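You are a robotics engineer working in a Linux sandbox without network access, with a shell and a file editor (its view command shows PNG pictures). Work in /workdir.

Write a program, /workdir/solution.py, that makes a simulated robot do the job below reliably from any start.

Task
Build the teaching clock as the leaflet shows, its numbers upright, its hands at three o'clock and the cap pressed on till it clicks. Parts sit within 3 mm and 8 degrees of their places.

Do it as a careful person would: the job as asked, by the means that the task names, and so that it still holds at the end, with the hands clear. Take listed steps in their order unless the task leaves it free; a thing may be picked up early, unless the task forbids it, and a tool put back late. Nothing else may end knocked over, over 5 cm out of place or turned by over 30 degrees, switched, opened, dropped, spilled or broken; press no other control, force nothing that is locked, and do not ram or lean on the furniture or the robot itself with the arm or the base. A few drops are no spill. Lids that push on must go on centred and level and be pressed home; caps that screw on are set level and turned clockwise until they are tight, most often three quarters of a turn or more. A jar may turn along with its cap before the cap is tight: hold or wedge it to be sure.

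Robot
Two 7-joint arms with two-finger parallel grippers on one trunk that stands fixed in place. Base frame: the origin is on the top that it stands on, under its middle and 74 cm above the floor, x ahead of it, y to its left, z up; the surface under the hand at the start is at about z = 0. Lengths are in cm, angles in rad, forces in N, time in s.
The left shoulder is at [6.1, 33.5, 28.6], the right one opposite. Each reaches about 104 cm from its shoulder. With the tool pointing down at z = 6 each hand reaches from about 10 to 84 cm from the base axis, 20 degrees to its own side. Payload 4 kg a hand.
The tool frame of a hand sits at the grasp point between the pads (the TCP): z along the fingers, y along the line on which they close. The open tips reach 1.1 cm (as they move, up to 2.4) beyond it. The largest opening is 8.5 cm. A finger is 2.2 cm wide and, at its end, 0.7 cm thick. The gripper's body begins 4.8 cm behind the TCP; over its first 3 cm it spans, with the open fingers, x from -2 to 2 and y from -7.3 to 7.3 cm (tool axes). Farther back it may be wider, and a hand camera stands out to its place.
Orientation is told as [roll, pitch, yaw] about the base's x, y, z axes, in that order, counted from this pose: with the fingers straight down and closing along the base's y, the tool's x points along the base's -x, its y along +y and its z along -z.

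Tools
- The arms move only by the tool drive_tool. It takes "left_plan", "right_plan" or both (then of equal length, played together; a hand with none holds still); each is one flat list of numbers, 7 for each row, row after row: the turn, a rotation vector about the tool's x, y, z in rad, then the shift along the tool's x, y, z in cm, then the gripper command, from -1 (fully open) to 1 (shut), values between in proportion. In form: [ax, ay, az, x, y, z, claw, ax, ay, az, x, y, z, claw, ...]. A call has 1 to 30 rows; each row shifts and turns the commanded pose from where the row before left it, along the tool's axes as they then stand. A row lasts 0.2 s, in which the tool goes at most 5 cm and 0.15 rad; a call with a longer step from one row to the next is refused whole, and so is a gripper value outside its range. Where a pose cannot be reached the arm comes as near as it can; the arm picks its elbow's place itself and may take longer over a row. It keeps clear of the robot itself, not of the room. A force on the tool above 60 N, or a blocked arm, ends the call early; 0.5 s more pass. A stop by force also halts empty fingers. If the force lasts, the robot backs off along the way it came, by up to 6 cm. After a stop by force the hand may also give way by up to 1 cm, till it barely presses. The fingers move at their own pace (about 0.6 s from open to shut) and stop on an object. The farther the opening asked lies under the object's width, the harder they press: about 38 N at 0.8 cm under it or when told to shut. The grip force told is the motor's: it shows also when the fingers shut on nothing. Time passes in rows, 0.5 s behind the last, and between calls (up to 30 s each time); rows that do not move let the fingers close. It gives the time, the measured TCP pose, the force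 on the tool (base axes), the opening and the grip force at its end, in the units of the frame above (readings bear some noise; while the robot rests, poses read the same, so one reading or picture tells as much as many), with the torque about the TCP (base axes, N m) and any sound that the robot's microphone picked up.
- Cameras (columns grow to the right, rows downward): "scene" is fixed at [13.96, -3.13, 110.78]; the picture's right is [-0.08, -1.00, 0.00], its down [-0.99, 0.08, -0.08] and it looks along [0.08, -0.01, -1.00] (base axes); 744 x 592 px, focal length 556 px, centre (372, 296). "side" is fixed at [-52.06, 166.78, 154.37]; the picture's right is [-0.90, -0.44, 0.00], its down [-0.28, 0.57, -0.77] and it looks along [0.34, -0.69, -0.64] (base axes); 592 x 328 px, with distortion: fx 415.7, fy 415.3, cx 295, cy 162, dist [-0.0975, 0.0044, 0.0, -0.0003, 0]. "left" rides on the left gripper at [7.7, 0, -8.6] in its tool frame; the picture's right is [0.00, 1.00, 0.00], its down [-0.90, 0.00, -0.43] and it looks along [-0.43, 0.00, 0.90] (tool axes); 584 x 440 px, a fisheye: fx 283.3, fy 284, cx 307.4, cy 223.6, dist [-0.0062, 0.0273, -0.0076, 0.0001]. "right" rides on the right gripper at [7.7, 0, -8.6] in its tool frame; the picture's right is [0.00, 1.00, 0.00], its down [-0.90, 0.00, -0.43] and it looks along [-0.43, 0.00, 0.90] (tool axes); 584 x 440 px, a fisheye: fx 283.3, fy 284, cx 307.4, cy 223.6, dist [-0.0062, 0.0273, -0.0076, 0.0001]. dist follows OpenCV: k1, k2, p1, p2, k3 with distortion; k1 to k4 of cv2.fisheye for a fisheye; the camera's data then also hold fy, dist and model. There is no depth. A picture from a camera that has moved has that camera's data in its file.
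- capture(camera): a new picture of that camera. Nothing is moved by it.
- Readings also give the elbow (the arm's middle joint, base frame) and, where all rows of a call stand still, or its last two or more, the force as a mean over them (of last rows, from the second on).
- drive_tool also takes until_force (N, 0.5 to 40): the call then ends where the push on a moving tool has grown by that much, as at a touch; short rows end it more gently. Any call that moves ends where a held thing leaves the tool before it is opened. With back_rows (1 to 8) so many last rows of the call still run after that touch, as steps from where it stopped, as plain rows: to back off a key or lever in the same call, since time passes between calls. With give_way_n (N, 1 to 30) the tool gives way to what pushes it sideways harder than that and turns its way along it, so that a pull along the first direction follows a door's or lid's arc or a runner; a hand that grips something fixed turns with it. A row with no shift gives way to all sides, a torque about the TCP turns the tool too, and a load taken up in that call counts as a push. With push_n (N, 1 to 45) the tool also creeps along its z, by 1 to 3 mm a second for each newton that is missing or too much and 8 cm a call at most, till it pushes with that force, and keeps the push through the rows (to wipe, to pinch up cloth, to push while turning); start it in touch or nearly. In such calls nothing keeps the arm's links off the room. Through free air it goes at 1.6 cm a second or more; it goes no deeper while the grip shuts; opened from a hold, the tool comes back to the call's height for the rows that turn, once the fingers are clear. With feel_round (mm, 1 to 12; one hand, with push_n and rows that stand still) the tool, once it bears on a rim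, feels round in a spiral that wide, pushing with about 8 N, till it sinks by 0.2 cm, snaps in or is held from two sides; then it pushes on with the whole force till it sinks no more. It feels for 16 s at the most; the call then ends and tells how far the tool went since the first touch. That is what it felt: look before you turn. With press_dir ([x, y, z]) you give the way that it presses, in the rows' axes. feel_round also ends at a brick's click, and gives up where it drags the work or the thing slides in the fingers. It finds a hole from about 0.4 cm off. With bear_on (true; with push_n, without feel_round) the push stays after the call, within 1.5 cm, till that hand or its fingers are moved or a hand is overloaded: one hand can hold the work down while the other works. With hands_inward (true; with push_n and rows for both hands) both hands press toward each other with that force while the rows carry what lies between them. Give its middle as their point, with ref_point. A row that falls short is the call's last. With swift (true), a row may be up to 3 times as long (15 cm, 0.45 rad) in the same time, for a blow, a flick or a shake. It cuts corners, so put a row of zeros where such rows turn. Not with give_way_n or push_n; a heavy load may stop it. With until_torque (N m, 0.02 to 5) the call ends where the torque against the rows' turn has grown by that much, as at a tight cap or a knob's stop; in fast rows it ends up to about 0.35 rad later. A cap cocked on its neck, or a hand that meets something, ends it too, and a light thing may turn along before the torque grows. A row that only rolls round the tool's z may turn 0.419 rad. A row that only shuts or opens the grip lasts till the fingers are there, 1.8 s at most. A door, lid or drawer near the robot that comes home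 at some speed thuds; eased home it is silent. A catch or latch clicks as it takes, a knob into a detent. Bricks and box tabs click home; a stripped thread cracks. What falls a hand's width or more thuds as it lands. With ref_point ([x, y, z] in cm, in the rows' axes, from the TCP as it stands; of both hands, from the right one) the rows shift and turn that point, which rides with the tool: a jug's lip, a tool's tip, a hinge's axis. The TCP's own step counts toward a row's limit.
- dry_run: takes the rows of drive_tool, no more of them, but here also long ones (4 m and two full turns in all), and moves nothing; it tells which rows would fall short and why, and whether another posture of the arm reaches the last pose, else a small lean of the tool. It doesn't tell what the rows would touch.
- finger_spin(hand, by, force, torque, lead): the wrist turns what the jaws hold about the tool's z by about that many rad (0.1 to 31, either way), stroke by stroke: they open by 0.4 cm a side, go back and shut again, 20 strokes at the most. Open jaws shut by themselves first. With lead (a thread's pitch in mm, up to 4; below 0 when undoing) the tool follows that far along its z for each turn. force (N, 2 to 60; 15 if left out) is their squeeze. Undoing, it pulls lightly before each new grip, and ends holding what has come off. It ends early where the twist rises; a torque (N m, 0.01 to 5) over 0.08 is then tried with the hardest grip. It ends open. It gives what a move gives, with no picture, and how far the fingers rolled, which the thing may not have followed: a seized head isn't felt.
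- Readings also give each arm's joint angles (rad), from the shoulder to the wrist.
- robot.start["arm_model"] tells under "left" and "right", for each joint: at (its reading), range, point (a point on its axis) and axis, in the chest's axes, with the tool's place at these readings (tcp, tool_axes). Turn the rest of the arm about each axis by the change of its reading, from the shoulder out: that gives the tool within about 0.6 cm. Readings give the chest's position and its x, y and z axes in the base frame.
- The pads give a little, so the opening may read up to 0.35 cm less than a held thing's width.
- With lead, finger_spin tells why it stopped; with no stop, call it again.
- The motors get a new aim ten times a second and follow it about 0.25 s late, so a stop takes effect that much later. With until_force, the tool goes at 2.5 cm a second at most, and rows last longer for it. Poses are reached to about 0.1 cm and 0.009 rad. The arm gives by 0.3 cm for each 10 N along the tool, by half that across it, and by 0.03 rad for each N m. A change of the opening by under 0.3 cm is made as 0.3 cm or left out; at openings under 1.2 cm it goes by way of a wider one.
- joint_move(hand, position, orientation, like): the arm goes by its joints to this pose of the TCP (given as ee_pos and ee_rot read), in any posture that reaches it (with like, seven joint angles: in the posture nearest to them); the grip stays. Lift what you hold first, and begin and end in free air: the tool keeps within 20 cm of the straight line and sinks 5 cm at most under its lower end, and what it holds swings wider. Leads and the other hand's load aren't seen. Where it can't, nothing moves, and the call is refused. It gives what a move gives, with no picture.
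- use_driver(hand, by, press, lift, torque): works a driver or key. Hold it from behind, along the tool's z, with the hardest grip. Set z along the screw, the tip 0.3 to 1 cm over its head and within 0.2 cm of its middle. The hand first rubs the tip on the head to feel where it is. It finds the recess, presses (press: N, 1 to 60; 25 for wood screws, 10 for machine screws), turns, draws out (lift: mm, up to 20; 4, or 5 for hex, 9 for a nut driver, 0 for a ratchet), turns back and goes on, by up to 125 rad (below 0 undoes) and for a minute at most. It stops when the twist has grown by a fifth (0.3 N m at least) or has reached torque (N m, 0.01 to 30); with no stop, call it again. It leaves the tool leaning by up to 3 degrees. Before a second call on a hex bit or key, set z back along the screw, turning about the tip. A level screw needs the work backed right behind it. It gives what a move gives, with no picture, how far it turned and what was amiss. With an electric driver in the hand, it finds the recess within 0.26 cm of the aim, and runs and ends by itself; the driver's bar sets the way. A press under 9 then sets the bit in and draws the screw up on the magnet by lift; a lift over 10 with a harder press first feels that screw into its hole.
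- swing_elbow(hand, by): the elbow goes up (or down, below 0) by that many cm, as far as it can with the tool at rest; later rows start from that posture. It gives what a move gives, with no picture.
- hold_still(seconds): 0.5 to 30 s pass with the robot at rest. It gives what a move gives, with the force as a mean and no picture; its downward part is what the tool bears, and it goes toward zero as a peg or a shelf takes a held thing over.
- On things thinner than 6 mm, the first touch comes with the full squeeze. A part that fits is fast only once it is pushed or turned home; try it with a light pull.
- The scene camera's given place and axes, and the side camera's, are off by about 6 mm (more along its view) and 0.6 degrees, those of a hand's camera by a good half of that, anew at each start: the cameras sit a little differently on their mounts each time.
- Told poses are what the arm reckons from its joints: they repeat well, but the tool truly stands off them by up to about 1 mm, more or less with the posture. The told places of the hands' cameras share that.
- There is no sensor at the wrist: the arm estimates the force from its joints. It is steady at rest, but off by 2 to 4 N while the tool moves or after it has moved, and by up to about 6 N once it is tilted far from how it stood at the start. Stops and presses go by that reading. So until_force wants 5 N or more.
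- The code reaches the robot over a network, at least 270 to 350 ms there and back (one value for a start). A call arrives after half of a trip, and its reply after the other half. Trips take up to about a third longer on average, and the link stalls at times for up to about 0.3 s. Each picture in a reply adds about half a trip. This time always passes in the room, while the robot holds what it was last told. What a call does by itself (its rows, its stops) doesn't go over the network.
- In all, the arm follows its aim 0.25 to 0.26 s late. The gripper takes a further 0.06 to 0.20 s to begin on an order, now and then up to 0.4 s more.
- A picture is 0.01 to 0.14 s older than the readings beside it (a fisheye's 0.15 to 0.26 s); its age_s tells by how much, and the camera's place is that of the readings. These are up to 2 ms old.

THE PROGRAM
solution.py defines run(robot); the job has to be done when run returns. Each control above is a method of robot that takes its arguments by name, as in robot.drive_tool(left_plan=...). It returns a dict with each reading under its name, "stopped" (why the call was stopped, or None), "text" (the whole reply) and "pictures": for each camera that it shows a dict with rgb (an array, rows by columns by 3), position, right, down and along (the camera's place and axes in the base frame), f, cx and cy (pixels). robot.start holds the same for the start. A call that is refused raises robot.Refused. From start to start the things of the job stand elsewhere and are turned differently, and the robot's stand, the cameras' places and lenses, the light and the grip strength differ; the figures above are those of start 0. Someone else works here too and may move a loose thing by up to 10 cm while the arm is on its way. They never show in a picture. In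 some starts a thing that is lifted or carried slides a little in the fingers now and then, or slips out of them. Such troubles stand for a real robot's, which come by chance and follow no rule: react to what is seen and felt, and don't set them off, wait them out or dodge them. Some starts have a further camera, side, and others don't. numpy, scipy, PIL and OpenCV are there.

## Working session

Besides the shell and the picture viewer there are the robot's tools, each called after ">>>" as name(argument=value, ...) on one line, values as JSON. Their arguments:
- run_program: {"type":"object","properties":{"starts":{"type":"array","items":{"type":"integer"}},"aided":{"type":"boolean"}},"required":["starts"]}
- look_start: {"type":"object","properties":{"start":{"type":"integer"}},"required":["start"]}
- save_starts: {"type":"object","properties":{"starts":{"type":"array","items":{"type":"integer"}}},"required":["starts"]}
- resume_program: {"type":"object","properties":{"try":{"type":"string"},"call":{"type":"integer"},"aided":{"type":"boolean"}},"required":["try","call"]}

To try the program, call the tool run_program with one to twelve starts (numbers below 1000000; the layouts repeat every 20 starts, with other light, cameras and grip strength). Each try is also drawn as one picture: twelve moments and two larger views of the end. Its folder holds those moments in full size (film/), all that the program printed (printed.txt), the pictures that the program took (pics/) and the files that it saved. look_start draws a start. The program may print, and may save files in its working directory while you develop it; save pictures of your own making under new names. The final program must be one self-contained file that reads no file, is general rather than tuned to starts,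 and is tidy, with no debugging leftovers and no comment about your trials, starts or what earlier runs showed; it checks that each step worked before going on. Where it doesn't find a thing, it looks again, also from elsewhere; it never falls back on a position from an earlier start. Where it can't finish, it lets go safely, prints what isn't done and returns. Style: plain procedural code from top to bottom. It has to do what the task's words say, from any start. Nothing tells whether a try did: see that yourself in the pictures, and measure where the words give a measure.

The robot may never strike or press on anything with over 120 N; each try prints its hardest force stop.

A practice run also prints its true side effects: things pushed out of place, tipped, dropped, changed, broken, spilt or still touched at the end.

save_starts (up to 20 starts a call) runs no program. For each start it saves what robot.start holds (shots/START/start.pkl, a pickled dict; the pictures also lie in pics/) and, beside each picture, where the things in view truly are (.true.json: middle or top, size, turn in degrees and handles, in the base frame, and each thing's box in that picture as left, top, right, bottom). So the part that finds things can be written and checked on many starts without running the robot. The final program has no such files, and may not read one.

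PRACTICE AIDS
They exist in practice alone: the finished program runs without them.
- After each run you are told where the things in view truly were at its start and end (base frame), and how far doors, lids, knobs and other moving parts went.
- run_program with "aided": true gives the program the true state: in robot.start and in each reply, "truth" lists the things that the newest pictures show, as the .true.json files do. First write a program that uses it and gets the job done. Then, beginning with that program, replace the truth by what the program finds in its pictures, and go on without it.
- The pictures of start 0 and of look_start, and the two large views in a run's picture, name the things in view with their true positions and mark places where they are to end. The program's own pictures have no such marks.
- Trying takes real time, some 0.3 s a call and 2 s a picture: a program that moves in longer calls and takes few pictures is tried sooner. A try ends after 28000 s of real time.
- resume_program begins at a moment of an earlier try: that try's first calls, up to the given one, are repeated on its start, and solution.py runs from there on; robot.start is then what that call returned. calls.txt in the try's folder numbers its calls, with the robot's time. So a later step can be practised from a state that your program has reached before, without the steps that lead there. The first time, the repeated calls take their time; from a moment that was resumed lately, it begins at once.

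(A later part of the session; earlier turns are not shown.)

```bash
cd /workdir; cat dev/s4_job.py
```

```text
# ---------------------------------------------------------------- looking around

SIDES = ((0, 0), (0, 10), (0.8, -10), (-0.8, -10))  # the hand's yaw, and how far aside the camera stands
DIAL_VIEWS = ((0, 25, 0), (-0.8, 18, 3), (0.8, 18, -3), (1.6, 20, 2), (0, 18, 0), (-0.4, 22, -2))


def scene_view(job):
    for arm in job["arms"]:
        park(job, arm)
    return make_view(job["robot"].capture(camera="scene")["pictures"]["scene"], gains=job["scene_gains"])


def look_down(job, arms, point, distance, liked_yaw, aside=0.0):
    """Brings a hand's camera over a point. Gives its view, or None if no hand gets there."""
    choices = []
    for arm in arms:
        room = surroundings(job, arm)
        for yaw in np.arange(-1.6, 1.7, 0.4):
            for pitch in (0.25, 0.45, 0.65):
                T = tool_pose(point, yaw, pitch) @ pose((0.24 * distance, aside, -0.97 * distance) - CAMERA)
                swivel, leeway = best_posture(arm, [T, raised(T, max(TRAVEL_HEIGHT - T[2, 3], 0))])
                if leeway > 0.1 and clearance(T, FULL_GAP, room) > 0:
                    cost = (pitch - leeway + 2 * abs(yaw - liked_yaw) + 0.03 * norm(point - arm["shoulder"])
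                            + 0.08 * twist(job, arm, T, swivel))
                    choices.append((cost, arm, T, swivel))
    for _, arm, T, swivel in sorted(choices, key=lambda choice: choice[0])[:4]:
        take_turn(job, arm)
        arm["gap"] = FULL_GAP
        if travel(job, arm, T, swivel):
            return look(job, arm)
    return None


def look_at(job, spot, attempt, distance):
    """Looks at a spot of the table: at first from above, and at each further attempt from another side."""
    return look_down(job, job["arms"], np.r_[spot[:2], 1.0], distance, *SIDES[attempt % len(SIDES)])


def set_face(job, face):
    job["face"] = flat(*face[:2, 3], 0, yaw_of(face))
    for part in KIT:
        if part["name"] in job["done"]:
            job["poses"][part["name"]] = job["face"] @ part["seat"]


def face_in(job, view):
    """The face's pose as this view shows it, or None if it is not about where it was."""
    face = fit_face(view, job["face"])[0]
    return fit_face(view, job["face"], play=0.5)[0] if face is None else face


def find_face(job, scene):
    """Finds the face with the scene camera, or else with a hand's camera, and looks at it closely."""
    if job["done"]:  # blocks hide the pockets that tell the hours apart
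        yaws = yaw_of(job["face"]) + np.radians(np.arange(-14, 15))
    else:
        yaws = np.radians(np.arange(360))
    face, score = search_face(scene, (35, 0), 30, yaws)
    if score < 0.6:
        face, score = search_face(scene_view(job), (35, 0), 30, yaws)
    for attempt, spot in enumerate([(20, 0), (20, 20), (20, -20)] * 2):
        if score >= 0.6:
            spot = face[:2, 3]
            job.setdefault("backdrop", face)
        view = look_at(job, spot, attempt, 26.0)
        face, score = search_face(view, spot, 20, yaws) if view else (None, 0)
        exact = fit_face(view, face, play=0.5)[0] if score >= 0.6 else None
        if exact is not None:
            job.setdefault("backdrop", exact)
            return set_face(job, exact)
    raise Trouble("the clock face was not found")


def calibrate_camera(job, arm):
    """Learns how this hand's camera sits on its mount and its colour cast, from four views of the dial."""
    views = []
    for yaw, distance, shift in DIAL_VIEWS * 3:
        before = job["face"]
        view = look_down(job, [arm], before[:3, 3] + (0, shift, FACE_TOP), distance, yaw * arm["side"])
        if view and fit_face(view, before, play=0.5)[0] is None:
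            find_face(job, scene_view(job))
            views = views if norm(job["face"][:2, 3] - before[:2, 3]) < 1 else []
        elif view:
            views = views[-3:] + [view]
        if len(views) == 4:
            mount, face, discord = calibrate(views, job["face"])
            if discord < 0.12:
                arm["mount"] = mount
                arm["gains"] = white_gains([dict(view, T=view["told"] @ mount) for view in views], face)
                return set_face(job, face)
    raise Trouble(f"the {arm['name']} hand's camera did not see the dial well enough")


def out_of_bounds(job, spot):
    """Whether a spot lies on the leaflet, which shows pictures of the parts, or at the wall."""
    x, y, _ = carry(inv(job["backdrop"]), np.r_[spot[:2], 0])
    return y > (15.5 if abs(x) < 24 else 28)


def standing_pose(job, view, part, rough, known=False):
    """The part's pose on the floor beneath it, if the view shows it upright near the rough pose.

    A known part that has not moved need only show its outline, as under glare.
    """
    T, sure, rim = measure_part(view, part, rough)
    floors = (FACE_TOP,) if norm(T[:2, 3] - job["face"][:2, 3]) < FACE_RADIUS else (0.0, TRAY_FLOOR)
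    floor = min(floors, key=lambda z: abs(z - T[2, 3]))
    ray = carry(T, np.array([0, 0, part["height"]])) - view["T"][:3, 3]
    standing = flat(*(T[:3, 3] + ray / ray[2] * (floor - T[2, 3])), yaw_of(T))
    if sure > 0.75 and abs(floor - T[2, 3]) < 0.7 and not out_of_bounds(job, T[:2, 3]):
        return standing
    off = inv(rough) @ standing
    return rough if known and rim > 0.5 and norm(off[:2, 3]) < 0.25 and abs(yaw_of(off)) < 0.06 else None


def seated_pose(job, view, part):
    """The part's pose if the view shows it in its pocket or on the pin, where a hand may point anywhere."""
    face = face_in(job, view)
    if face is None:
        return None
    above = [other for other in KIT[len(BLOCKS):] if other["name"] in job["done"] and other["seat"][2, 3] > part["seat"][2, 3]]
    view, seat = masked(view, [(other, face @ other["seat"]) for other in above]), face @ part["seat"]
    guesses = [seat, raised(seat, 0.6)] if part is CAP else [seat]
    if part["kind"] == "hand":
        turned = (seat @ flat(0, 0, 0, yaw) for yaw in np.radians(np.arange(0, 360, 3)))
        guesses.append(max(turned, key=lambda T: likeness(part, top_colours(view, part, T)).mean()))
    for guess in guesses:
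        T, rim, _ = fit_part([view], part, guess, (0.3, 0.3, 0.3, 0.03, 0.03, 0.2), FACE_TOP - seat[2, 3])
        off = inv(guess) @ T
        known = number_match(view, part, T) > 0.6 if part["ink"] else likeness(part, top_colours(view, part, T)).mean() > 0.3
        if known and rim > 0.35 and norm(off[:2, 3]) < 0.3 and abs(off[2, 3]) < 0.4 and tilt_of(off) < 0.1:
            return job["face"] @ inv(face) @ flat(*seat[:3, 3], yaw_of(T))
    return None


def note(job, part, T, fallen=False):
    """Keeps a part's pose, or with None that it has to be looked for."""
    name = part["name"]
    job["fallen"] = job["fallen"] | {name} if fallen else job["fallen"] - {name}
    if T is None:
        job["poses"].pop(name, None)
    else:
        job["poses"][name], job["last_seen"][name] = T, T[:2, 3]


def refresh(job, view, spot, half, target):
    """Checks the places of the loose parts around a spot, and looks for those that are not there."""
    for part in KIT:
        known = job["poses"].get(part["name"])
        if part["name"] in job["done"] or known is not None and norm(known[:2, 3] - spot[:2]) > half:
            continue
        T = seated_pose(job, view, part) if part is target and part["name"] in job["carried"] else None
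        if T is None and known is not None and part["name"] not in job["fallen"]:
            T = standing_pose(job, view, part, known, True)
        if T is None:
            floors = [TRAY_FLOOR] + [FACE_TOP] * bool(norm(spot[:2] - job["face"][:2, 3]) < FACE_RADIUS + half)
            rough = [found for z in floors for found in search_part(view, part, spot[:2], half + 2, z, 2)]
            tries = (standing_pose(job, view, part, T) for T, _ in sorted(rough, key=lambda found: -found[1]))
            T = next((T for T in tries if T is not None), None)
        if T is not None or part is target:
            note(job, part, T)


def scene_spots(job, view, part):
    """Where the scene camera sees something like the part that is not known to be another."""
    spots = [T[:2, 3] for T, _ in search_part(view, part, (32, 5), 62, TRAY_FLOOR, 6)]
    return [spot for spot in spots if not out_of_bounds(job, spot)
            and all(norm(spot - T[:2, 3]) > 2.5 for _, T in other_parts(job, part))][:3]


def spots_to_search(job, part):
    last = job["last_seen"].get(part["name"])
    if last is not None:
        yield last
    yield from scene_spots(job, scene_view(job), part)
    table = np.array([(x, y) for x in (14, 30, 46) for y in range(-54, 55, 18)], float)
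    first = job["face"][:2, 3] if last is None else last
    yield from (spot for spot in sorted(table, key=lambda spot: norm(spot - first)) if not out_of_bounds(job, spot))


def look_closely(job, part, spot, from_above):
    """Looks at a spot from three sides for a part that may be leaning or lying there."""
    views = [from_above]
    for attempt in (1, 2, 3):
        view = look_at(job, spot, attempt, 18.0)
        if view:
            refresh(job, view, spot, 8, part)
            if part["name"] in job["poses"]:
                return
            views.append(view)
    if len(views) >= 3:
        T, sure = measure_fallen([masked(view, other_parts(job, part)) for view in views], part, spot)
        if sure > 0.55 and underside(part, T) > -0.5:
            note(job, part, T, fallen=True)


def locate(job, part):
    """Looks for a part where it was last seen, where the scene camera suggests, and then everywhere."""
    name, searched = part["name"], []
    for spot in spots_to_search(job, part) if name not in job["poses"] else ():
        view = look_at(job, spot, 0, 23.0)
        if view:
            refresh(job, view, spot, 15, part)
            patches = stray_paint(masked(view, other_parts(job, part)), part, spot, 15)
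            for patch in list(patches[:2]) + ([] if searched else [spot]):
                if name not in job["poses"] and not out_of_bounds(job, patch) and all(norm(patch - p) > 3 for p in searched):
                    searched.append(patch)
                    look_closely(job, part, patch, view)
        if name in job["poses"]:
            break
    if name not in job["poses"]:
        raise Trouble(f"the {name} was not found")


# ---------------------------------------------------------------- moving a part

def holds(job, plan):
    return abs(reading(job, plan["arm"], "finger_gap") - plan["width"]) < 0.55


def has_clicked(job):
    return "snap" in job["sounds"] or "click" in job["sounds"]


def drawn_back(tool, by):
    """The tool's pose when it is drawn upward in the plane of its pads."""
    return pose(by * unit((0, 0, 1) - tool[:3, 1] * tool[2, 1])) @ tool


def pick(job, part, plan):
    """Takes a last look from just above the part and grips it. Gives its pose in the tool's frame, or None."""
    arm, name, planned = plan["arm"], part["name"], plan["start"]
    lift = 4.3 - part["grip_height"]
    take_turn(job, arm)
    arm["gap"] = plan["opening"]
    if not travel(job, arm, drawn_back(planned @ plan["grip"], lift), plan["swivel"]):
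        job["failures"][plan["way"]] += 1
        return None
    if name not in job["fallen"]:
        refresh(job, look(job, arm), planned[:2, 3], 9, part)
    start = job["poses"].get(name)
    job["failures"][plan["side"]] += 0.3
    if start is None or norm(start[:3, 3] - planned[:3, 3]) > 1 or norm(turn_of(inv(planned) @ start)) > 0.15:
        return None
    tool = start @ plan["grip"]
    if clearance(tool, plan["opening"], things_around(job, part)) <= 0:
        return None
    whole_way = [start, *route(job, part, start, plan["goal"]), plan["goal"]]
    if not in_reach(job, arm, [T @ plan["grip"] for T in whole_way]):
        job["failures"][plan["way"]] += 1
        return None
    if not drive(job, arm, [drawn_back(tool, lift - 0.5), tool], step=0.4, until_force=10):
        drive(job, arm, [drawn_back(tcp(job, arm), 0.15)])
    if norm(tcp(job, arm)[:3, 3] - tool[:3, 3]) < 0.15 + 0.2 * part["height"]:
        set_gap(job, arm, 0)
        if holds(job, plan):
            job["carried"].add(name)
            return inv(tcp(job, arm)) @ start
        set_gap(job, arm, plan["opening"])
    drive(job, arm, [drawn_back(tool, lift)], step=1.0)
    job["failures"][plan["side"]] += 0.7
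    note(job, part, None)
    return None


def transport(job, part, plan, hold, goal):
    """Carries the held part to above goal. Tells whether it is still in the fingers."""
    path = route(job, part, tcp(job, plan["arm"]) @ hold, goal)
    drive(job, plan["arm"], [T @ inv(hold) for T in path], step=0.6 if on_pin(job, part, path[2]) else 3.0)
    return holds(job, plan)


def let_go(job, part, plan, hold):
    """Opens the fingers and lifts them clear; the part then has to be looked at again."""
    arm = plan["arm"]
    note(job, part, tcp(job, arm) @ hold)
    note(job, part, None)
    set_gap(job, arm, min(plan["opening"], plan["width"] + 0.8))
    drive(job, arm, [raised(tcp(job, arm), 3.0)], step=1.0)


def set_down(job, part, plan, hold, goal):
    """Carries the held part to goal and lowers it till it touches."""
    if transport(job, part, plan, hold, goal) and not on_pin(job, part, goal):
        drive(job, plan["arm"], [raised(goal, -0.4) @ inv(hold)], step=0.2, until_force=6)


def sight_hold(view, part, tool, hold):
    """The part's pose in the tool's frame as the view shows it, for it may have slid in the fingers."""
    T, rim, marks = fit_part([view], part, tool @ hold, (0.5, 0.5, 0.2, 0.01, 0.01, 0.2))
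    if rim > 0.65 and marks > 0.4:
        return inv(tool) @ T
    slides = [pose((x, 0, z), (0, turn, 0)) for x in (-0.5, 0, 0.5) for z in (-0.5, 0, 0.5) for turn in (-0.15, 0, 0.15)]
    fits = [fit_part([view], part, tool @ slide @ hold, (0.5, 0.5, 0.3, 0.05, 0.05, 0.2)) for slide in slides]
    slid, slid_rim, slid_marks = max(fits, key=lambda fit: fit[1] + fit[2])
    if slid_rim > max(rim + 0.2, 0.6) and slid_marks > 0.4:
        return inv(tool) @ slid
    return inv(tool) @ T if rim > 0.4 and marks > 0.4 else hold


def insert(job, part, plan, hold):
    """Lines the held part up with its seat by sight and lowers it in. Gives whether it went in, and the hold."""
    arm, depth, tries = plan["arm"], part["mouth"] - part["seat"][2, 3], 0
    for _ in range(5):
        view = look(job, arm)
        hold, face = sight_hold(view, part, tcp(job, arm), hold), face_in(job, view)
        if face is None or tries == 2:
            break
        set_face(job, face)
        held = tcp(job, arm) @ hold
        goal = face @ inv(job["face"]) @ seat_for(job, part, held)
        tool, off = goal @ inv(hold), inv(goal) @ held
        if norm(off[:2, 3]) > 0.4 or norm(turn_of(off)) > 0.06:
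            drive(job, arm, [raised(tool, max(off[2, 3], depth + 0.6))], step=1.0)
        else:
            tries += 1
            drive(job, arm, [raised(tool, depth + 0.35)], step=1.0)
            drive(job, arm, [raised(tool, 0.1)], step=0.12, until_force=7)
            if holds(job, plan) and (tcp(job, arm)[2, 3] - tool[2, 3] > 0.4 or part is CAP and not has_clicked(job)):
                feel_in(job, arm, 25 if part is CAP else 10)
            if holds(job, plan) and tcp(job, arm)[2, 3] - tool[2, 3] < (0.8 if part is CAP else 0.45):
                return True, hold
            if holds(job, plan):
                drive(job, arm, [raised(tcp(job, arm), tool[2, 3] + depth + 0.8 - tcp(job, arm)[2, 3])], step=0.5)
        if not holds(job, plan):
            break
    return False, hold


def put_in(job, part, plan):
    """Takes a part to its seat; if it does not go in, puts it back."""
    hold = pick(job, part, plan)
    if hold is None:
        return
    start, went_in, job["sounds"] = job["poses"][part["name"]], False, ""
    if transport(job, part, plan, hold, plan["goal"]):
        went_in, hold = insert(job, part, plan, hold)
    stuck = not went_in and holds(job, plan)
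    if stuck:
        job["failures"][plan["side"]] += 0.5
        set_down(job, part, plan, hold, start)
    let_go(job, part, plan, hold)
    if went_in and part is CAP and has_clicked(job):
        note(job, part, job["face"] @ part["seat"])
    elif went_in:
        note(job, part, seated_pose(job, look(job, plan["arm"]), part))
    if stuck:
        find_face(job, scene_view(job))


def shift(job, part, plan):
    """Stands a part somewhere else, or turns a hand on the pin."""
    hold = pick(job, part, plan)
    if hold is not None:
        set_down(job, part, plan, hold, plan["goal"])
        let_go(job, part, plan, hold)
        job["failures"].clear()


def press_cap(job):
    """Presses on the cap with the tips of the shut fingers, harder each time, till it clicks."""
    top = job["face"][:3, 3] + (0, 0, CAP["seat"][2, 3] + CAP["height"] + tip_reach(0))
    choices = [(arm, tool_pose(top, yaw, 0)) for arm in job["arms"] for yaw in np.arange(-1.5, 1.6, 0.5)]
    for arm, tool in sorted(choices, key=lambda choice: -best_posture(choice[0], [choice[1], raised(choice[1], 5)])[1]):
        swivel, leeway = best_posture(arm, [tool, raised(tool, 5)])
        if leeway > 0.08 and clearance(tool, FULL_GAP, surroundings(job, arm)) > 0:
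            take_turn(job, arm)
            arm["gap"] = 0
            if travel(job, arm, raised(tool, 2.0), swivel):
                drive(job, arm, [tool], step=0.15, until_force=7)
                touch = tcp(job, arm)
                for depth in np.arange(1.0, 3.3, 0.2):
                    drive(job, arm, [raised(touch, -depth)], step=0.1)
                    if has_clicked(job) or job["reply"]["stopped"] or reading(job, arm, "wrist_force")[2] > 50:
                        break
                drive(job, arm, [raised(touch, 2.0)], step=0.5)
                break
    if not has_clicked(job):
        note(job, CAP, None)


# ---------------------------------------------------------------- the job

def make_room(job, part):
    """Moves a loose part that is in the fingers' way onto the dial. Tells whether there was one."""
    start, neighbours = job["poses"][part["name"]], []
    goal = seat_for(job, part, start)
    for other, T in other_parts(job, part):
        distance = min(norm(T[:2, 3] - end[:2, 3]) for end in (start, goal))
        if other["name"] not in job["done"] and distance < 9:
            without = dict(job, poses={name: T for name, T in job["poses"].items() if name != other["name"]})
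            neighbours.append((not plan_moves(without, part, start, goal, grips_on(job, part)), distance, other))
    for _, _, other in sorted(neighbours, key=lambda neighbour: neighbour[:2]):
        plan = plan_rest(job, other, False)
        if plan:
            shift(job, other, plan)
            locate(job, other)
            return True
    return False


def install(job, part):
    """Brings a part to its seat, from wherever and however it lies, and sees that it sits there."""
    name = part["name"]
    for _ in range(16):
        locate(job, part)
        start = job["poses"][name]
        goal = seat_for(job, part, start)
        off = inv(goal) @ start
        if norm(off[:3, 3]) < 0.3 and norm(turn_of(off)) < 0.07:
            if part is not CAP or has_clicked(job):
                job["done"].add(name)
                return set_face(job, job["face"])
            press_cap(job)
            continue
        turning = part["kind"] == "hand" and norm(off[:3, 3]) < 0.5 and on_pin(job, part, start)
        grips = [grip for grip in grips_on(job, part) if not turning or grip["width"] < 2]
        plans = plan_moves(job, part, start, goal, grips) if turning or name not in job["fallen"] else []
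        if plans:
            (shift if turning else put_in)(job, part, plans[0])
            continue
        plan = None if turning else plan_rest(job, part, name not in job["fallen"])
        if plan:
            shift(job, part, plan)
        elif not make_room(job, part):
            raise Trouble(f"the {name} cannot be gripped where it lies")
    raise Trouble(f"the {name} did not go into its place")


def inspect(job):
    """Looks the clock over. A part that no view shows in its place no longer counts as done."""
    unsure = [part for part in KIT if part["name"] in job["done"] and part["kind"] != "round"]
    for attempt in range(len(SIDES)):
        view = look_at(job, job["face"][:2, 3], attempt, 23.0) if unsure else None
        for part in list(unsure) if view else ():
            T = seated_pose(job, view, part)
            if T is not None and abs(yaw_of(inv(seat_for(job, part, T)) @ T)) < 0.08:
                unsure = [other for other in unsure if other is not part]
    for part in unsure:
        job["done"].remove(part["name"])
        note(job, part, None)
    return not unsure


def build(job, parts):
    for _ in range(3):
        for part in parts:
            if part["name"] not in job["done"]:
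                install(job, part)
        if inspect(job):
            return
    raise Trouble("not every part could be seen in its place")


def run(robot):
    job = dict(robot=robot, reply=robot.start, arms=[make_arm(robot.start, name) for name in ("left", "right")],
               face=None, scene_gains=1.0, poses={}, last_seen={}, fallen=set(), carried=set(), done=set(),
               failures=defaultdict(float), sounds="")
    try:
        picture = robot.start["pictures"]["scene"]
        find_face(job, make_view(picture))
        for arm in job["arms"]:
            calibrate_camera(job, arm)
        job["scene_gains"] = white_gains([make_view(picture)], job["backdrop"])
        scene = make_view(picture, gains=job["scene_gains"])
        for part in KIT:
            for spot in scene_spots(job, scene, part)[:1]:
                job["last_seen"][part["name"]] = spot
        for part in KIT:
            locate(job, part)
        build(job, KIT[:-1])
        build(job, KIT)
    except Trouble as trouble:
        print(f"Stopped: {trouble}. Not done:", ", ".join(part["name"] for part in KIT if part["name"] not in job["done"]))
    for arm in job["arms"]:
        park(job, arm)
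```

```bash
cd /workdir; cat dev/s2_vision.py
```

```text
# ---------------------------------------------------------------- pictures

def make_view(picture, mount=np.eye(4), gains=1.0):
    """A picture with its camera's pose; mount corrects that pose and gains the colour cast."""
    told = np.eye(4)
    told[:3, :3] = Rotation.from_matrix(
        np.array([picture["right"], picture["down"], picture["along"]]).T).as_matrix()
    told[:3, 3] = picture["position"]
    raw = cv2.GaussianBlur(np.asarray(picture["rgb"], np.float32) / 255, (0, 0), 0.7)
    burnt = np.clip((raw.min(2, keepdims=True) - 0.85) / 0.15, 0, 1)
    return dict(image=(raw * (burnt + (1 - burnt) * gains)).astype(np.float32), told=told, T=told @ mount,
                focal=np.array([picture["f"], picture.get("fy", picture["f"])]),
                centre=np.array([picture["cx"], picture["cy"]]), dist=picture.get("dist", [0, 0]),
                fisheye=picture.get("model") == "fisheye", free=np.ones(raw.shape[:2], np.float32))


def project(view, points, T=None):
    local = carry(inv(view["T"] if T is None else T), points)
    radius = norm(local[..., :2], axis=-1) + 1e-9
    angle = np.arctan2(radius, local[..., 2])
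    r = np.minimum(angle, 1.6) if view["fisheye"] else np.tan(np.minimum(angle, 1.0))
    terms = view["dist"][:4 if view["fisheye"] else 2]
    r = r * (1 + sum(k * r ** (2 * i + 2) for i, k in enumerate(terms)))
    return view["centre"] + view["focal"] * local[..., :2] * (r / radius)[..., None]


def sample(image, pixels):
    pixels = pixels.astype(np.float32)
    return cv2.remap(image, pixels[..., 0], pixels[..., 1], cv2.INTER_LINEAR)


def plan_view(view, T, half, scale):
    """The plane z = 0 of T seen from above: its grid (rows y, columns x), colours and unhidden cells."""
    ticks = np.arange(-round(half * scale), round(half * scale) + 1) / scale
    grid = np.stack(np.meshgrid(ticks, ticks), -1)
    pixels = project(view, carry(T, lifted(grid, 0.0)))
    return grid, sample(view["image"], pixels), sample(view["free"], pixels)


def likeness(part, colours):
    """From 0 to 1: how well these colours match the part's paint."""
    hue, saturation, value = np.moveaxis(cv2.cvtColor(colours, cv2.COLOR_RGB2HSV), -1, 0)
    if part["hue"] is None:
        return np.clip((0.62 - value) / 0.2, 0, 1) * np.clip((0.42 - saturation) / 0.12, 0, 1)
    width = 13 if 20 < part["hue"] < 60 else 17 if part["hue"] < 20 else 32
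    off = np.degrees(wrap(np.radians(hue - part["hue"]))) / width
    return (np.exp(-off ** 4) * np.clip(saturation / part["saturation"] * 4 - 3, 0, 1)
            * np.clip(value / 0.1, 0, 1))


def edge_field(colours):
    """Edge directions as complex numbers of twice the angle, near 1 in size at any clear edge."""
    tones = np.sqrt(colours + 0.02)
    tones = tones + 1.5 * (tones - tones.mean(2, keepdims=True))
    slope = cv2.Sobel(tones, -1, 1, 0) + 1j * cv2.Sobel(tones, -1, 0, 1)
    return (slope ** 2).sum(2) / ((np.abs(slope) ** 2).sum(2) + 0.03)


def match_outline(field, scale, cells, points, normals, yaws):
    """Scores an outline at the cells (column, row) for each yaw; gives the best score and yaw per cell."""
    pad = int(norm(points, axis=1).max() * scale) + 2
    field = np.pad(field, pad).astype(np.complex64)
    width = field.shape[1]
    origins = (cells + pad) @ [1, width]
    scores = []
    for yaw in yaws:
        spin = np.exp(1j * yaw)
        offsets = np.round(points @ [1, 1j] * spin * scale)
        expected = np.conj((normals @ [1, 1j] * spin) ** 2).astype(np.complex64)
        found = field.ravel()[origins[:, None] + (offsets.real + offsets.imag * width).astype(int)]
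        scores.append((found * expected).real.mean(1))
    return np.max(scores, 0), yaws[np.argmax(scores, 0)]


def cross_sections(view, points, tangents, outward, reach):
    """Colours across model edges in half pixels. Gives pixels, picture normals, offsets and colours."""
    pixels = project(view, points)
    normals = unit(project(view, points + 0.02 * tangents) - pixels)[:, ::-1] * [1, -1]
    normals *= np.sign(((project(view, points + 0.02 * outward) - pixels) * normals).sum(1))[:, None]
    steps = int(2 * reach) + 5
    offsets = np.arange(-steps, steps + 1) / 2
    spots = pixels[:, None] + normals[:, None] * offsets[:, None]
    free = sample(view["free"], spots)[:, steps - 4:steps + 5].min(1) > 0.5
    return pixels, normals, offsets, sample(view["image"], spots), free


def contrast(colours):
    """The strength of the change of colour along each cross section."""
    return norm(np.gradient(colours + 1.5 * (colours - colours.mean(2, keepdims=True)), axis=1), axis=2)


def peaks(response, offsets, reach):
    """The offset and height of each row's best peak within reach, nearer ones preferred."""
    left, middle, right = response[:, :-2], response[:, 1:-1], response[:, 2:]
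    s = offsets[1:-1]
    merit = middle * (middle >= left) * (middle > right) * (abs(s) <= reach) * np.exp(-(s / reach) ** 2)
    rows, k = np.arange(len(merit)), merit.argmax(1)
    a, b, c = left[rows, k], middle[rows, k], right[rows, k]
    return s[k] + np.clip((a - c) / (a - 2 * b + c - 1e-9), -1, 1) / 4, b * (merit[rows, k] > 0)


def edge_errors(view, edges, T, camera=None):
    """Weighted distances in pixels between model points at pose T and the edges found for them."""
    shift = project(view, carry(T, edges["points"]), camera) - edges["pixels"]
    return (shift * edges["normals"]).sum(1) * edges["weights"]


def pixels_per_cm(view, point):
    return view["focal"][0] / norm(point - view["T"][:3, 3])


def masked(view, placed):
    """The view with these parts, given with their poses, marked as hiding what is behind them."""
    free = view["free"].copy()
    for part, T in placed:
        for z in np.linspace(0, part["height"], 6):
            loop = [np.round(project(view, carry(T, lifted(part["outline"], z)))).astype(np.int32)]
            cv2.fillPoly(free, loop, 0)
            cv2.polylines(free, loop, True, 0, 3)
    return dict(view, free=free)


# ---------------------------------------------------------------- seeing the face

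def search_face(view, centre, half, yaws):
    """The face's rough pose and its score, from its two rims and then its pockets."""
    scale = 4
    grid, colours, _ = plan_view(view, flat(*centre, FACE_TOP), half + FACE_RADIUS, scale)
    value = cv2.blur(colours.min(2), (7 * scale, 7 * scale))
    cells = np.argwhere((abs(grid).max(2) <= half) & (value > 0.25))[:, ::-1]
    if not len(cells):
        return None, 0.0
    field = edge_field(colours)
    rims = along([polygon(90, r, r) for r in (DIAL_RADIUS, FACE_RADIUS)], 1.0)
    scores, _ = match_outline(field, scale, cells, *rims, np.zeros(1))
    best = cells[scores.argmax()]
    pockets = along([b["outline"] * 1.03 + b["seat"][:2, 3] for b in BLOCKS], 0.4)
    near = cells[abs(cells - best).max(1) <= 2]
    fits, yaws = match_outline(field, scale, near, *pockets, yaws)
    x, y = grid[best[1], best[0]] + centre
    return flat(x, y, 0, yaws[fits.argmax()]), scores.max()


def face_edges(view, face, reach):
    """Finds the dial's rim and ticks and the face's outer rim within reach (cm) of their expected places."""
    rim, minutes, hours = polygon(120, 1, 1, 1.5), polygon(60, 1, 1), polygon(12, 1, 1)
    ticks = np.vstack([hours * 6.8, hours * 7.1, hours * 7.4] + [minutes * 7.3, minutes * 7.45] * (reach < 0.3))
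    outer = rim[rim @ carry(inv(face), view["T"][:3, 3])[:2] < FACE_RADIUS]
    points = np.vstack([lifted(rim * DIAL_RADIUS, FACE_TOP), lifted(ticks, FACE_TOP),
                        lifted(outer * (FACE_RADIUS - BEVEL / 2), FACE_TOP - BEVEL / 2)])
    kind = np.repeat([0, 1, 2], [len(rim), len(ticks), len(outer)])
    across = lifted(np.vstack([rim, unit(ticks)[:, ::-1] * [-1, 1], outer]), 0.0) @ face[:3, :3].T
    reach = max(reach * pixels_per_cm(view, face[:3, 3]), 1.5)
    pixels, normals, offsets, colours, free = cross_sections(
        view, carry(face, points), np.cross(across, face[:3, 2]), across, reach)
    light = colours.mean(2)
    pale = colours[..., 2] - 0.5 * colours[..., 0]
    blueness = colours[..., 2] / (colours[..., 0] + 0.01)
    white_to_wood = np.clip(np.roll(blueness, 4, 1) - np.roll(blueness, -4, 1), 0, 0.1) * 10
    white_to_wood *= np.minimum(np.roll(blueness, 4, 1) > 0.7, np.roll(light, -4, 1) > 0.4 * light)
    sides = np.minimum(np.roll(light, 4, 1), np.roll(light, -4, 1)) + 0.01
    response = np.choose(kind[:, None], [-np.gradient(pale, axis=1) / (light + 0.05) * white_to_wood * 3,
                                         (1 - light / sides) * (blueness > 0.7) * (sides > 0.15),
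                                         contrast(colours) / (light + 0.3)])
    offset, height = peaks(response, offsets, reach)
    weights = np.clip(height / 0.12, 0, 1) * (height > 0.04) * np.where(kind == 2, 0.6, 1.0)
    return dict(points=points[free], normals=normals[free], weights=weights[free],
                pixels=(pixels + normals * offset[:, None])[free])


def fit_face(view, face, play=0.1):
    """Fits the face's pose to its edges; play is the doubt about that pose, in cm.

    Gives the pose, or None if too few edges agree with it, and the edges that do.
    """
    start, x = face, np.zeros(6)
    stiffness = 0.3 / (play * np.array([5, 5, 1, 0.04, 0.04, 0.05]))
    for reach in (min(0.1 + 4 * play, 1.0), 0.4, 0.25, 0.15):
        edges = face_edges(view, face, reach)
        x = least_squares(lambda x: np.r_[edge_errors(view, edges, start @ pose(x[:3], x[3:])), x * stiffness],
                          x, loss="cauchy", f_scale=0.3 + reach * 2, x_scale=[1, 1, 1, 0.1, 0.1, 0.1]).x
        face = start @ pose(x[:3], x[3:])
    close = abs(edge_errors(view, edges, face)) < 0.7 * edges["weights"]
    agreed = close.sum() >= max(20, 0.35 * len(close))
    return face if agreed else None, {key: value[close] for key, value in edges.items()}


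def calibrate(views, face):
    """The camera's offset on its mount, the face's pose, and by how many cm the views of the dial disagree."""
    seen = [(view, fit_face(view, face, play=0.5)[1]) for view in views]

    def errors(x):
        mount, moved = pose(x[:3], x[3:6]), face @ flat(*x[6:10])
        rows = [x[:3], x[3:6] * 50, x[8:9] * 5]
        for (view, edges), slack in zip(seen, x[10:].reshape(-1, 6)):
            rows += [edge_errors(view, edges, moved, view["told"] @ mount @ pose(slack[:3], slack[3:])),
                     slack[:3] * 10, slack[3:] * 250]
        return np.concatenate(rows)

    x = least_squares(errors, np.zeros(10 + 6 * len(seen)), x_scale="jac").x
    return pose(x[:3], x[3:6]), face @ flat(*x[6:10]), norm(x[10:].reshape(-1, 6)[:, :3], axis=1).max()


def white_gains(views, face):
    """Colour gains that make the dial's white neutral."""
    spots = carry(face, lifted(np.stack([polygon(60, r, r) for r in (2.5, 3.5, 4.3, 6.3)]), FACE_TOP))
    colours = np.vstack([sample(v["image"], project(v, spots)).reshape(-1, 3) for v in views])
    white = colours[(colours.max(1) < 0.96) & (colours.min(1) > np.maximum(0.35, 0.65 * colours.max(1)))]
    if len(white) < 20:
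        return 1.0
    tint = np.median(white / white.mean(1, keepdims=True), 0)
    return tint ** -0.7


# ---------------------------------------------------------------- seeing the parts

SILHOUETTE, CREASE, MARK = range(3)


def search_part(view, part, centre, half, floor, count=3):
    """Likely poses of an upright part that stands at the height floor, best first, with their scores."""
    scale = 8
    size = norm(part["outline"], axis=1).max()
    grid, colours, free = plan_view(view, flat(*centre, floor + part["height"]), half + size, scale)
    kernel = cv2.circle(np.zeros((19, 19), np.float32), (9, 9), 7, 1.0, 2)
    paint = np.minimum(cv2.filter2D(likeness(part, colours) * free, -1, kernel / kernel.sum()), 0.6)
    field = cv2.GaussianBlur((edge_field(colours) * free).astype(np.complex64).view(np.float32)
                             .reshape(*free.shape, 2), (0, 0), 0.6) @ [1, 1j]
    if part["ink"]:  # glare can bleach the paint, but the number still shows as a knot of edges
        interest = (paint + 0.2) * (cv2.blur(abs(field), (13, 13)) - abs(cv2.blur(field.real, (13, 13))))
    else:
        interest = paint * (paint > 0.25) * cv2.blur(abs(field), (4 * scale, 4 * scale))
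    interest *= abs(grid).max(2) <= half
    cells = np.argwhere(interest > max(np.sort(interest, None)[-5000:][0], 0))[:, ::-1]
    if not len(cells):
        return []
    yaws = np.linspace(0, 2 * np.pi, 1 if part["kind"] == "round" else int(size * 28), endpoint=False)
    scores, yaws = match_outline(field, scale, cells, *along([part["outline"]] + part["marks"], size / 9), yaws)
    scores *= 0.7 + 0.5 * paint[cells[:, 1], cells[:, 0]]
    found = []
    while len(found) < count and scores.max() > 0.25:
        k = scores.argmax()
        found.append((flat(*(grid[cells[k, 1], cells[k, 0]] + centre), floor, yaws[k]), scores[k]))
        scores[norm(cells - cells[k], axis=1) < 1.5 * scale] = 0
    return found


def visible_edges(part, eye, spacing):
    """The edges that an eye sees, in the part's frame: rows of point, tangent, outward direction and kind."""
    top = part["height"]
    rim, out = along([part["outline"]], spacing)
    rays = unit(eye - lifted(rim, top))
    facing = (rays[:, :2] * out).sum(1)
    side_seen, groups = facing > 0.2, []

    def add(points, tangents, outward, kind):
        groups.append(np.column_stack([points, np.broadcast_to(tangents, points.shape), outward,
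                                       np.broadcast_to(kind, len(points))]))

    for z, up, bevel, marks in ((top, 1, part["shoulder"], part["marks"]), (0, -1, BEVEL, part["bore"])):
        end_seen = (eye[2] - z) * up > 0
        crease = side_seen & end_seen
        slope = np.where(crease, 0, np.arctan2(abs(facing), abs(rays[:, 2])))
        points = lifted(rim - out * bevel * (1 - np.cos(slope))[:, None], z - up * bevel * (1 - np.sin(slope)))
        shown = (side_seen != end_seen) | crease & (part["ink"] != 0)
        add(points[shown], lifted(out[:, ::-1] * [-1, 1], 0.0)[shown], lifted(out, up * 0.5)[shown],
            np.where(crease, CREASE, SILHOUETTE)[shown])
        if abs(rays[0, 2]) > 0.25 and end_seen:
            points, normals = along(marks, spacing * 0.67)
            add(lifted(points, z - up * BEVEL / 2 * (not part["ink"])), lifted(normals[:, ::-1] * [-1, 1], 0.0),
                lifted(normals, 0.0), MARK)
    if abs(rays[0, 2]) < 0.8:
        bearings = np.angle((eye[:2] - part["outline"]) @ [1, 1j] / (eye[:2] @ [1, 1j]))
        heights = np.arange(BEVEL, top - part["shoulder"], spacing)
        for k, way in ((bearings.argmin(), 1), (bearings.argmax(), -1)):
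            add(lifted(np.tile(part["outline"][k], (len(heights), 1)), heights), (0, 0, 1),
                np.tile(way * np.cross((0, 0, 1), rays[0]), (len(heights), 1)), SILHOUETTE)
    rows = np.vstack(groups)
    return rows[:, :3], rows[:, 3:6], rows[:, 6:9], rows[:, 9]


def part_edges(view, part, T, reach, sunk=0.0):
    """Finds the part's edges within reach (cm) of their expected places. Its lowest sunk cm are hidden."""
    points, tangents, outward, kind = visible_edges(part, carry(inv(T), view["T"][:3, 3]), 0.12)
    reach = max(reach * pixels_per_cm(view, T[:3, 3]), 1.5)
    pixels, normals, offsets, colours, free = cross_sections(
        view, carry(T, points), tangents @ T[:3, :3].T, outward @ T[:3, :3].T, reach)
    response, paint = contrast(colours), likeness(part, colours)
    inside, outside = np.roll(paint, 4, 1), np.roll(paint, -4, 1)
    response[kind == SILHOUETTE] *= (np.minimum(0.35 + 2 * inside, 1) * (1 - 0.7 * outside))[kind == SILHOUETTE]
    inked = (kind == MARK) & (part["ink"] != 0)
    response[inked] = -2 * np.gradient(colours.min(2) if part["ink"] > 0 else -colours.max(2), axis=1)[inked]
    offset, height = peaks(response, offsets, reach)
    shown = free & (points[:, 2] >= sunk)
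    weights = np.clip(height / 0.03 - 0.3, 0, 1) * np.where(inked | (kind == SILHOUETTE), 1.0, 0.5)
    return dict(points=points[shown], normals=normals[shown], weights=weights[shown], is_mark=kind[shown] == MARK,
                pixels=(pixels + normals * offset[:, None])[shown])


def fit_part(views, part, start, doubt, sunk=0.0):
    """Fits a part's pose to its edges in some views; doubt is that of start along and about the part's axes.

    Gives the pose and the shares of the outline and of the marks that were found there.
    """
    T, x = start, np.zeros(8)
    stiffness = 1.0 / np.r_[doubt[:5], 0.001 if part["kind"] == "round" else doubt[5], 0.3, 0.1]
    for reach in (0.4, 0.25, 0.15, 0.1):
        edges = [part_edges(view, part, T, reach, sunk) for view in views]
        weights, is_mark = (np.concatenate([found[key] for found in edges]) for key in ("weights", "is_mark"))
        if min(len(found["points"]) for found in edges) < 20:
            return start, 0.0, 0.0

        def errors(x):
            moved, bloom = start @ pose(x[:3], x[3:6]), np.where(is_mark, x[6], x[7]) * weights
            return np.concatenate([edge_errors(view, found, moved) for view, found in zip(views, edges)]) + bloom

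        for _ in range(3):
            now = errors(x)
            trust = 1 / np.sqrt(1 + (now / (0.1 + 4 * reach)) ** 2)
            slopes = np.stack([errors(x + step) - now for step in np.eye(8) * 1e-4], 1) / 1e-4
            x = x - np.linalg.lstsq(np.vstack([slopes * trust[:, None], np.diag(stiffness)]),
                                    np.r_[now * trust, x * stiffness], rcond=None)[0]
        T = start @ pose(x[:3], x[3:6])
    hit = (weights > 0.1) & (abs(errors(x)) < weights)
    shares = [hit[kind].mean() if kind.any() else 0.5 for kind in (~is_mark, is_mark)]
    return T, shares[0], shares[1]


def number_match(view, part, T):
    """Correlation of the block's top with its number as printed, whatever shadows lie on it."""
    scale = 30
    grid, colours, free = plan_view(view, T @ flat(0, 0, part["height"]), 1.1, scale)
    drawn, top = np.zeros((2, *grid.shape[:2]), np.float32)
    for canvas, loops in ((drawn, part["marks"]), (top, [part["outline"] * 0.8])):
        corners = [np.round((loop - grid[0, 0]) * scale * 16).astype(np.int32) for loop in loops]
        cv2.fillPoly(canvas, corners, 1.0, shift=4)
    top *= free > 0.5
    if (drawn * top).sum() < 0.6 * drawn.sum():
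        return 0.0
    drawn = cv2.GaussianBlur(drawn, (0, 0), max(1.0, scale / pixels_per_cm(view, T[:3, 3])))
    ink = np.log(colours.min(2) + 0.1) if part["ink"] > 0 else -np.log(colours.max(2) + 0.1)
    ink = cv2.morphologyEx(ink, cv2.MORPH_TOPHAT, cv2.getStructuringElement(cv2.MORPH_ELLIPSE, (17, 17)))
    strokes = [(image - cv2.GaussianBlur(image * top, (0, 0), 8) / (cv2.GaussianBlur(top, (0, 0), 8) + 1e-6))[top > 0]
               for image in (drawn, ink)]
    return float(unit(strokes[0]) @ unit(strokes[1]))


def top_colours(view, part, T):
    spots = carry(T, lifted(along([part["outline"] * 0.75], 0.1)[0], part["height"]))
    return sample(view["image"], project(view, spots)[None])


def measure_part(view, part, T):
    """Refines a rough pose of an upright part.

    Gives the pose, how sure it is of the part and its turn, and how sure of the outline alone, from 0 to 1.
    """
    doubt = (1, 1, 0.15, 0.003, 0.003, 0.3)
    T, rim, _ = fit_part([view], part, T, doubt)
    colours = top_colours(view, part, T)
    if not part["ink"]:
        return T, min(rim + 0.1, likeness(part, colours).mean() + 0.4), rim
    hue, saturation, _ = cv2.cvtColor(np.median(colours, 1, keepdims=True), cv2.COLOR_RGB2HSV)[0, 0]
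    if saturation > 0.25 and abs(wrap(np.radians(hue - part["hue"]))) > 0.55:
        return T, 0.0, 0.0
    turned = [T @ flat(0, 0, 0, 2 * np.pi * k / part["turns"]) for k in range(part["turns"])]
    turned.sort(key=lambda option: -number_match(view, part, option))
    fits = [fit_part([view], part, option, doubt) for option in turned[:2]]
    match, best, best_rim = max(((number_match(view, part, f[0]), f[0], f[1]) for f in fits), key=lambda f: f[0])
    return (best, min(best_rim + 0.3, match), best_rim) if match > 0.75 else (T, 0.0, rim)


# ---------------------------------------------------------------- seeing a part that has fallen

def stray_paint(view, part, centre, half):
    """The middles of patches of the part's colour near centre, clear and near ones first."""
    grid, colours, free = plan_view(view, flat(*centre, FACE_TOP), half, 4)
    paint = likeness(part, colours) * free
    patches = cv2.blur(paint, (9, 9)) - cv2.blur(paint, (29, 29))
    tops = (patches > 0.2) & (patches == cv2.dilate(patches, np.ones((21, 21))))
    return grid[tops][np.argsort(0.015 * norm(grid[tops], axis=1) - patches[tops])] + centre


def solid_edges(part):
    """Points on all edges of a part, the edges' directions, and the normals of the two faces at each."""
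    outline, top, up = part["outline"], part["height"], np.array([0, 0, 1.0])
    rim, out = along([outline], 0.5)
    sides = lifted(unit(np.roll(outline, -1, 0) - outline)[:, ::-1] * [1, -1], 0.0)
    groups = [(lifted(rim - out * bevel / 3, z - way * bevel / 3), np.cross(up, lifted(out, 0.0)), lifted(out, 0.0), way * up)
              for z, way, bevel in ((top, 1, part["shoulder"]), (0, -1, BEVEL))]
    groups += [(lifted(outline, z), up, sides, np.roll(sides, 1, 0)) for z in np.arange(0.3, top - part["shoulder"], 0.6)]
    return np.concatenate([np.stack(np.broadcast_arrays(*group)) for group in groups], 1)


def silhouette_scores(view, maps, edges, turns, places):
    """How well the silhouettes of many poses of a part lie on edges, with its paint inside and not outside."""
    points, tangents, first, second = edges
    eyes = np.einsum("nji,nj->ni", turns, view["T"][:3, 3] - places)
    n, k = np.nonzero((eyes @ first.T > (points * first).sum(1)) != (eyes @ second.T > (points * second).sum(1)))
    rays = unit(eyes[n] - points[k])
    outward = np.cross(tangents[k], rays)
    outward *= np.sign((outward * (first + second)[k]).sum(1))[:, None]
    length = norm(outward, axis=1)
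    inner, outer = (project(view, np.einsum("nij,nj->ni", turns[n], points[k] + by * unit(outward)) + places[n])
                    for by in (-0.25, 0.25))
    inside, on, outside = (maps[tuple(np.clip(np.round(p[:, ::-1]), 0, np.array(maps.shape[:2]) - 1).astype(int).T)]
                           for p in (inner, (inner + outer) / 2, outer))
    across = (unit(outer - inner) @ [1, 1j]) ** 2
    merit = on[:, 0] * across.real + on[:, 1] * across.imag + inside[:, 2] - 0.5 * outside[:, 2]
    return np.bincount(n, merit * length, len(places)) / (np.bincount(n, length, len(places)) + 1e-9)


def search_fallen(views, part, spot):
    """Likely poses of a part that lies any way up near a spot, by a random search that narrows down."""
    random, edges, count = np.random.default_rng(0), solid_edges(part), 6000
    layers = []
    for view in views:
        field = edge_field(view["image"])
        layers.append(np.dstack([field.real, field.imag, likeness(part, view["image"])]).astype(np.float32)
                      * view["free"][..., None])
    cells = np.stack(np.mgrid[-3:3.1:0.25, -3:3.1:0.25, 0.5:7:0.25], -1).reshape(625, -1, 3) + (*spot, 0)
    votes = sum(sample(cv2.GaussianBlur(layer[..., 2], (0, 0), 0.8 * pixels_per_cm(view, cells[312, 6])), project(view, cells))
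                for view, layer in zip(views, layers))
    middle = np.array([0, 0, part["height"] / 2])
    turns = Rotation.from_quat(random.normal(size=(count, 4)))
    centres = np.tile(cells.reshape(-1, 3)[votes.argmax()], (count, 1))
    for spread, kept in ((0.3, 600), (0.25, 300), (0.18, 150), (0.12, 100), (0.08, 60), (0.05, 40)):
        centres += random.normal(0, spread, centres.shape)
        turns = Rotation.from_rotvec(random.normal(0, spread * 0.6, centres.shape)) * turns
        places = centres - turns.apply(middle)
        scores = sum(silhouette_scores(view, cv2.GaussianBlur(layer, (0, 0), 10 * spread), edges, turns.as_matrix(), places)
                     for view, layer in zip(views, layers))
        best = np.argsort(-scores)[:kept]
        found = [pose(places[k], turns[k].as_rotvec()) for k in best[:40]]
        turns, centres = turns[np.resize(best, count // 2)], centres[np.resize(best, count // 2)]
    return found


def measure_fallen(views, part, spot):
    """The pose of a part that lies any way up near a spot, and how sure it is of that, from 0 to 1."""
    distinct, fits = [], []
    for T in search_fallen(views, part, spot):
        if len(distinct) < 3 and all(abs(T[:3, 2] @ other[:3, 2]) < 0.95 for other in distinct):
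            distinct.append(T)
    mirrors = np.radians(np.arange(0, 180, 90))
    for T in distinct:
        for flip in [np.eye(4)] + [pose((0, 0, part["height"]), (np.pi * np.cos(a), np.pi * np.sin(a), 0)) for a in mirrors]:
            for k in range(part["turns"]):
                fits.append(fit_part(views, part, T @ flip @ flat(0, 0, 0, 2 * np.pi * k / part["turns"]), (0.5,) * 3 + (0.2,) * 3))
    T, rim, marks = max(fits, key=lambda fit: fit[1] + 0.4 * fit[2])
    return T, rim
```

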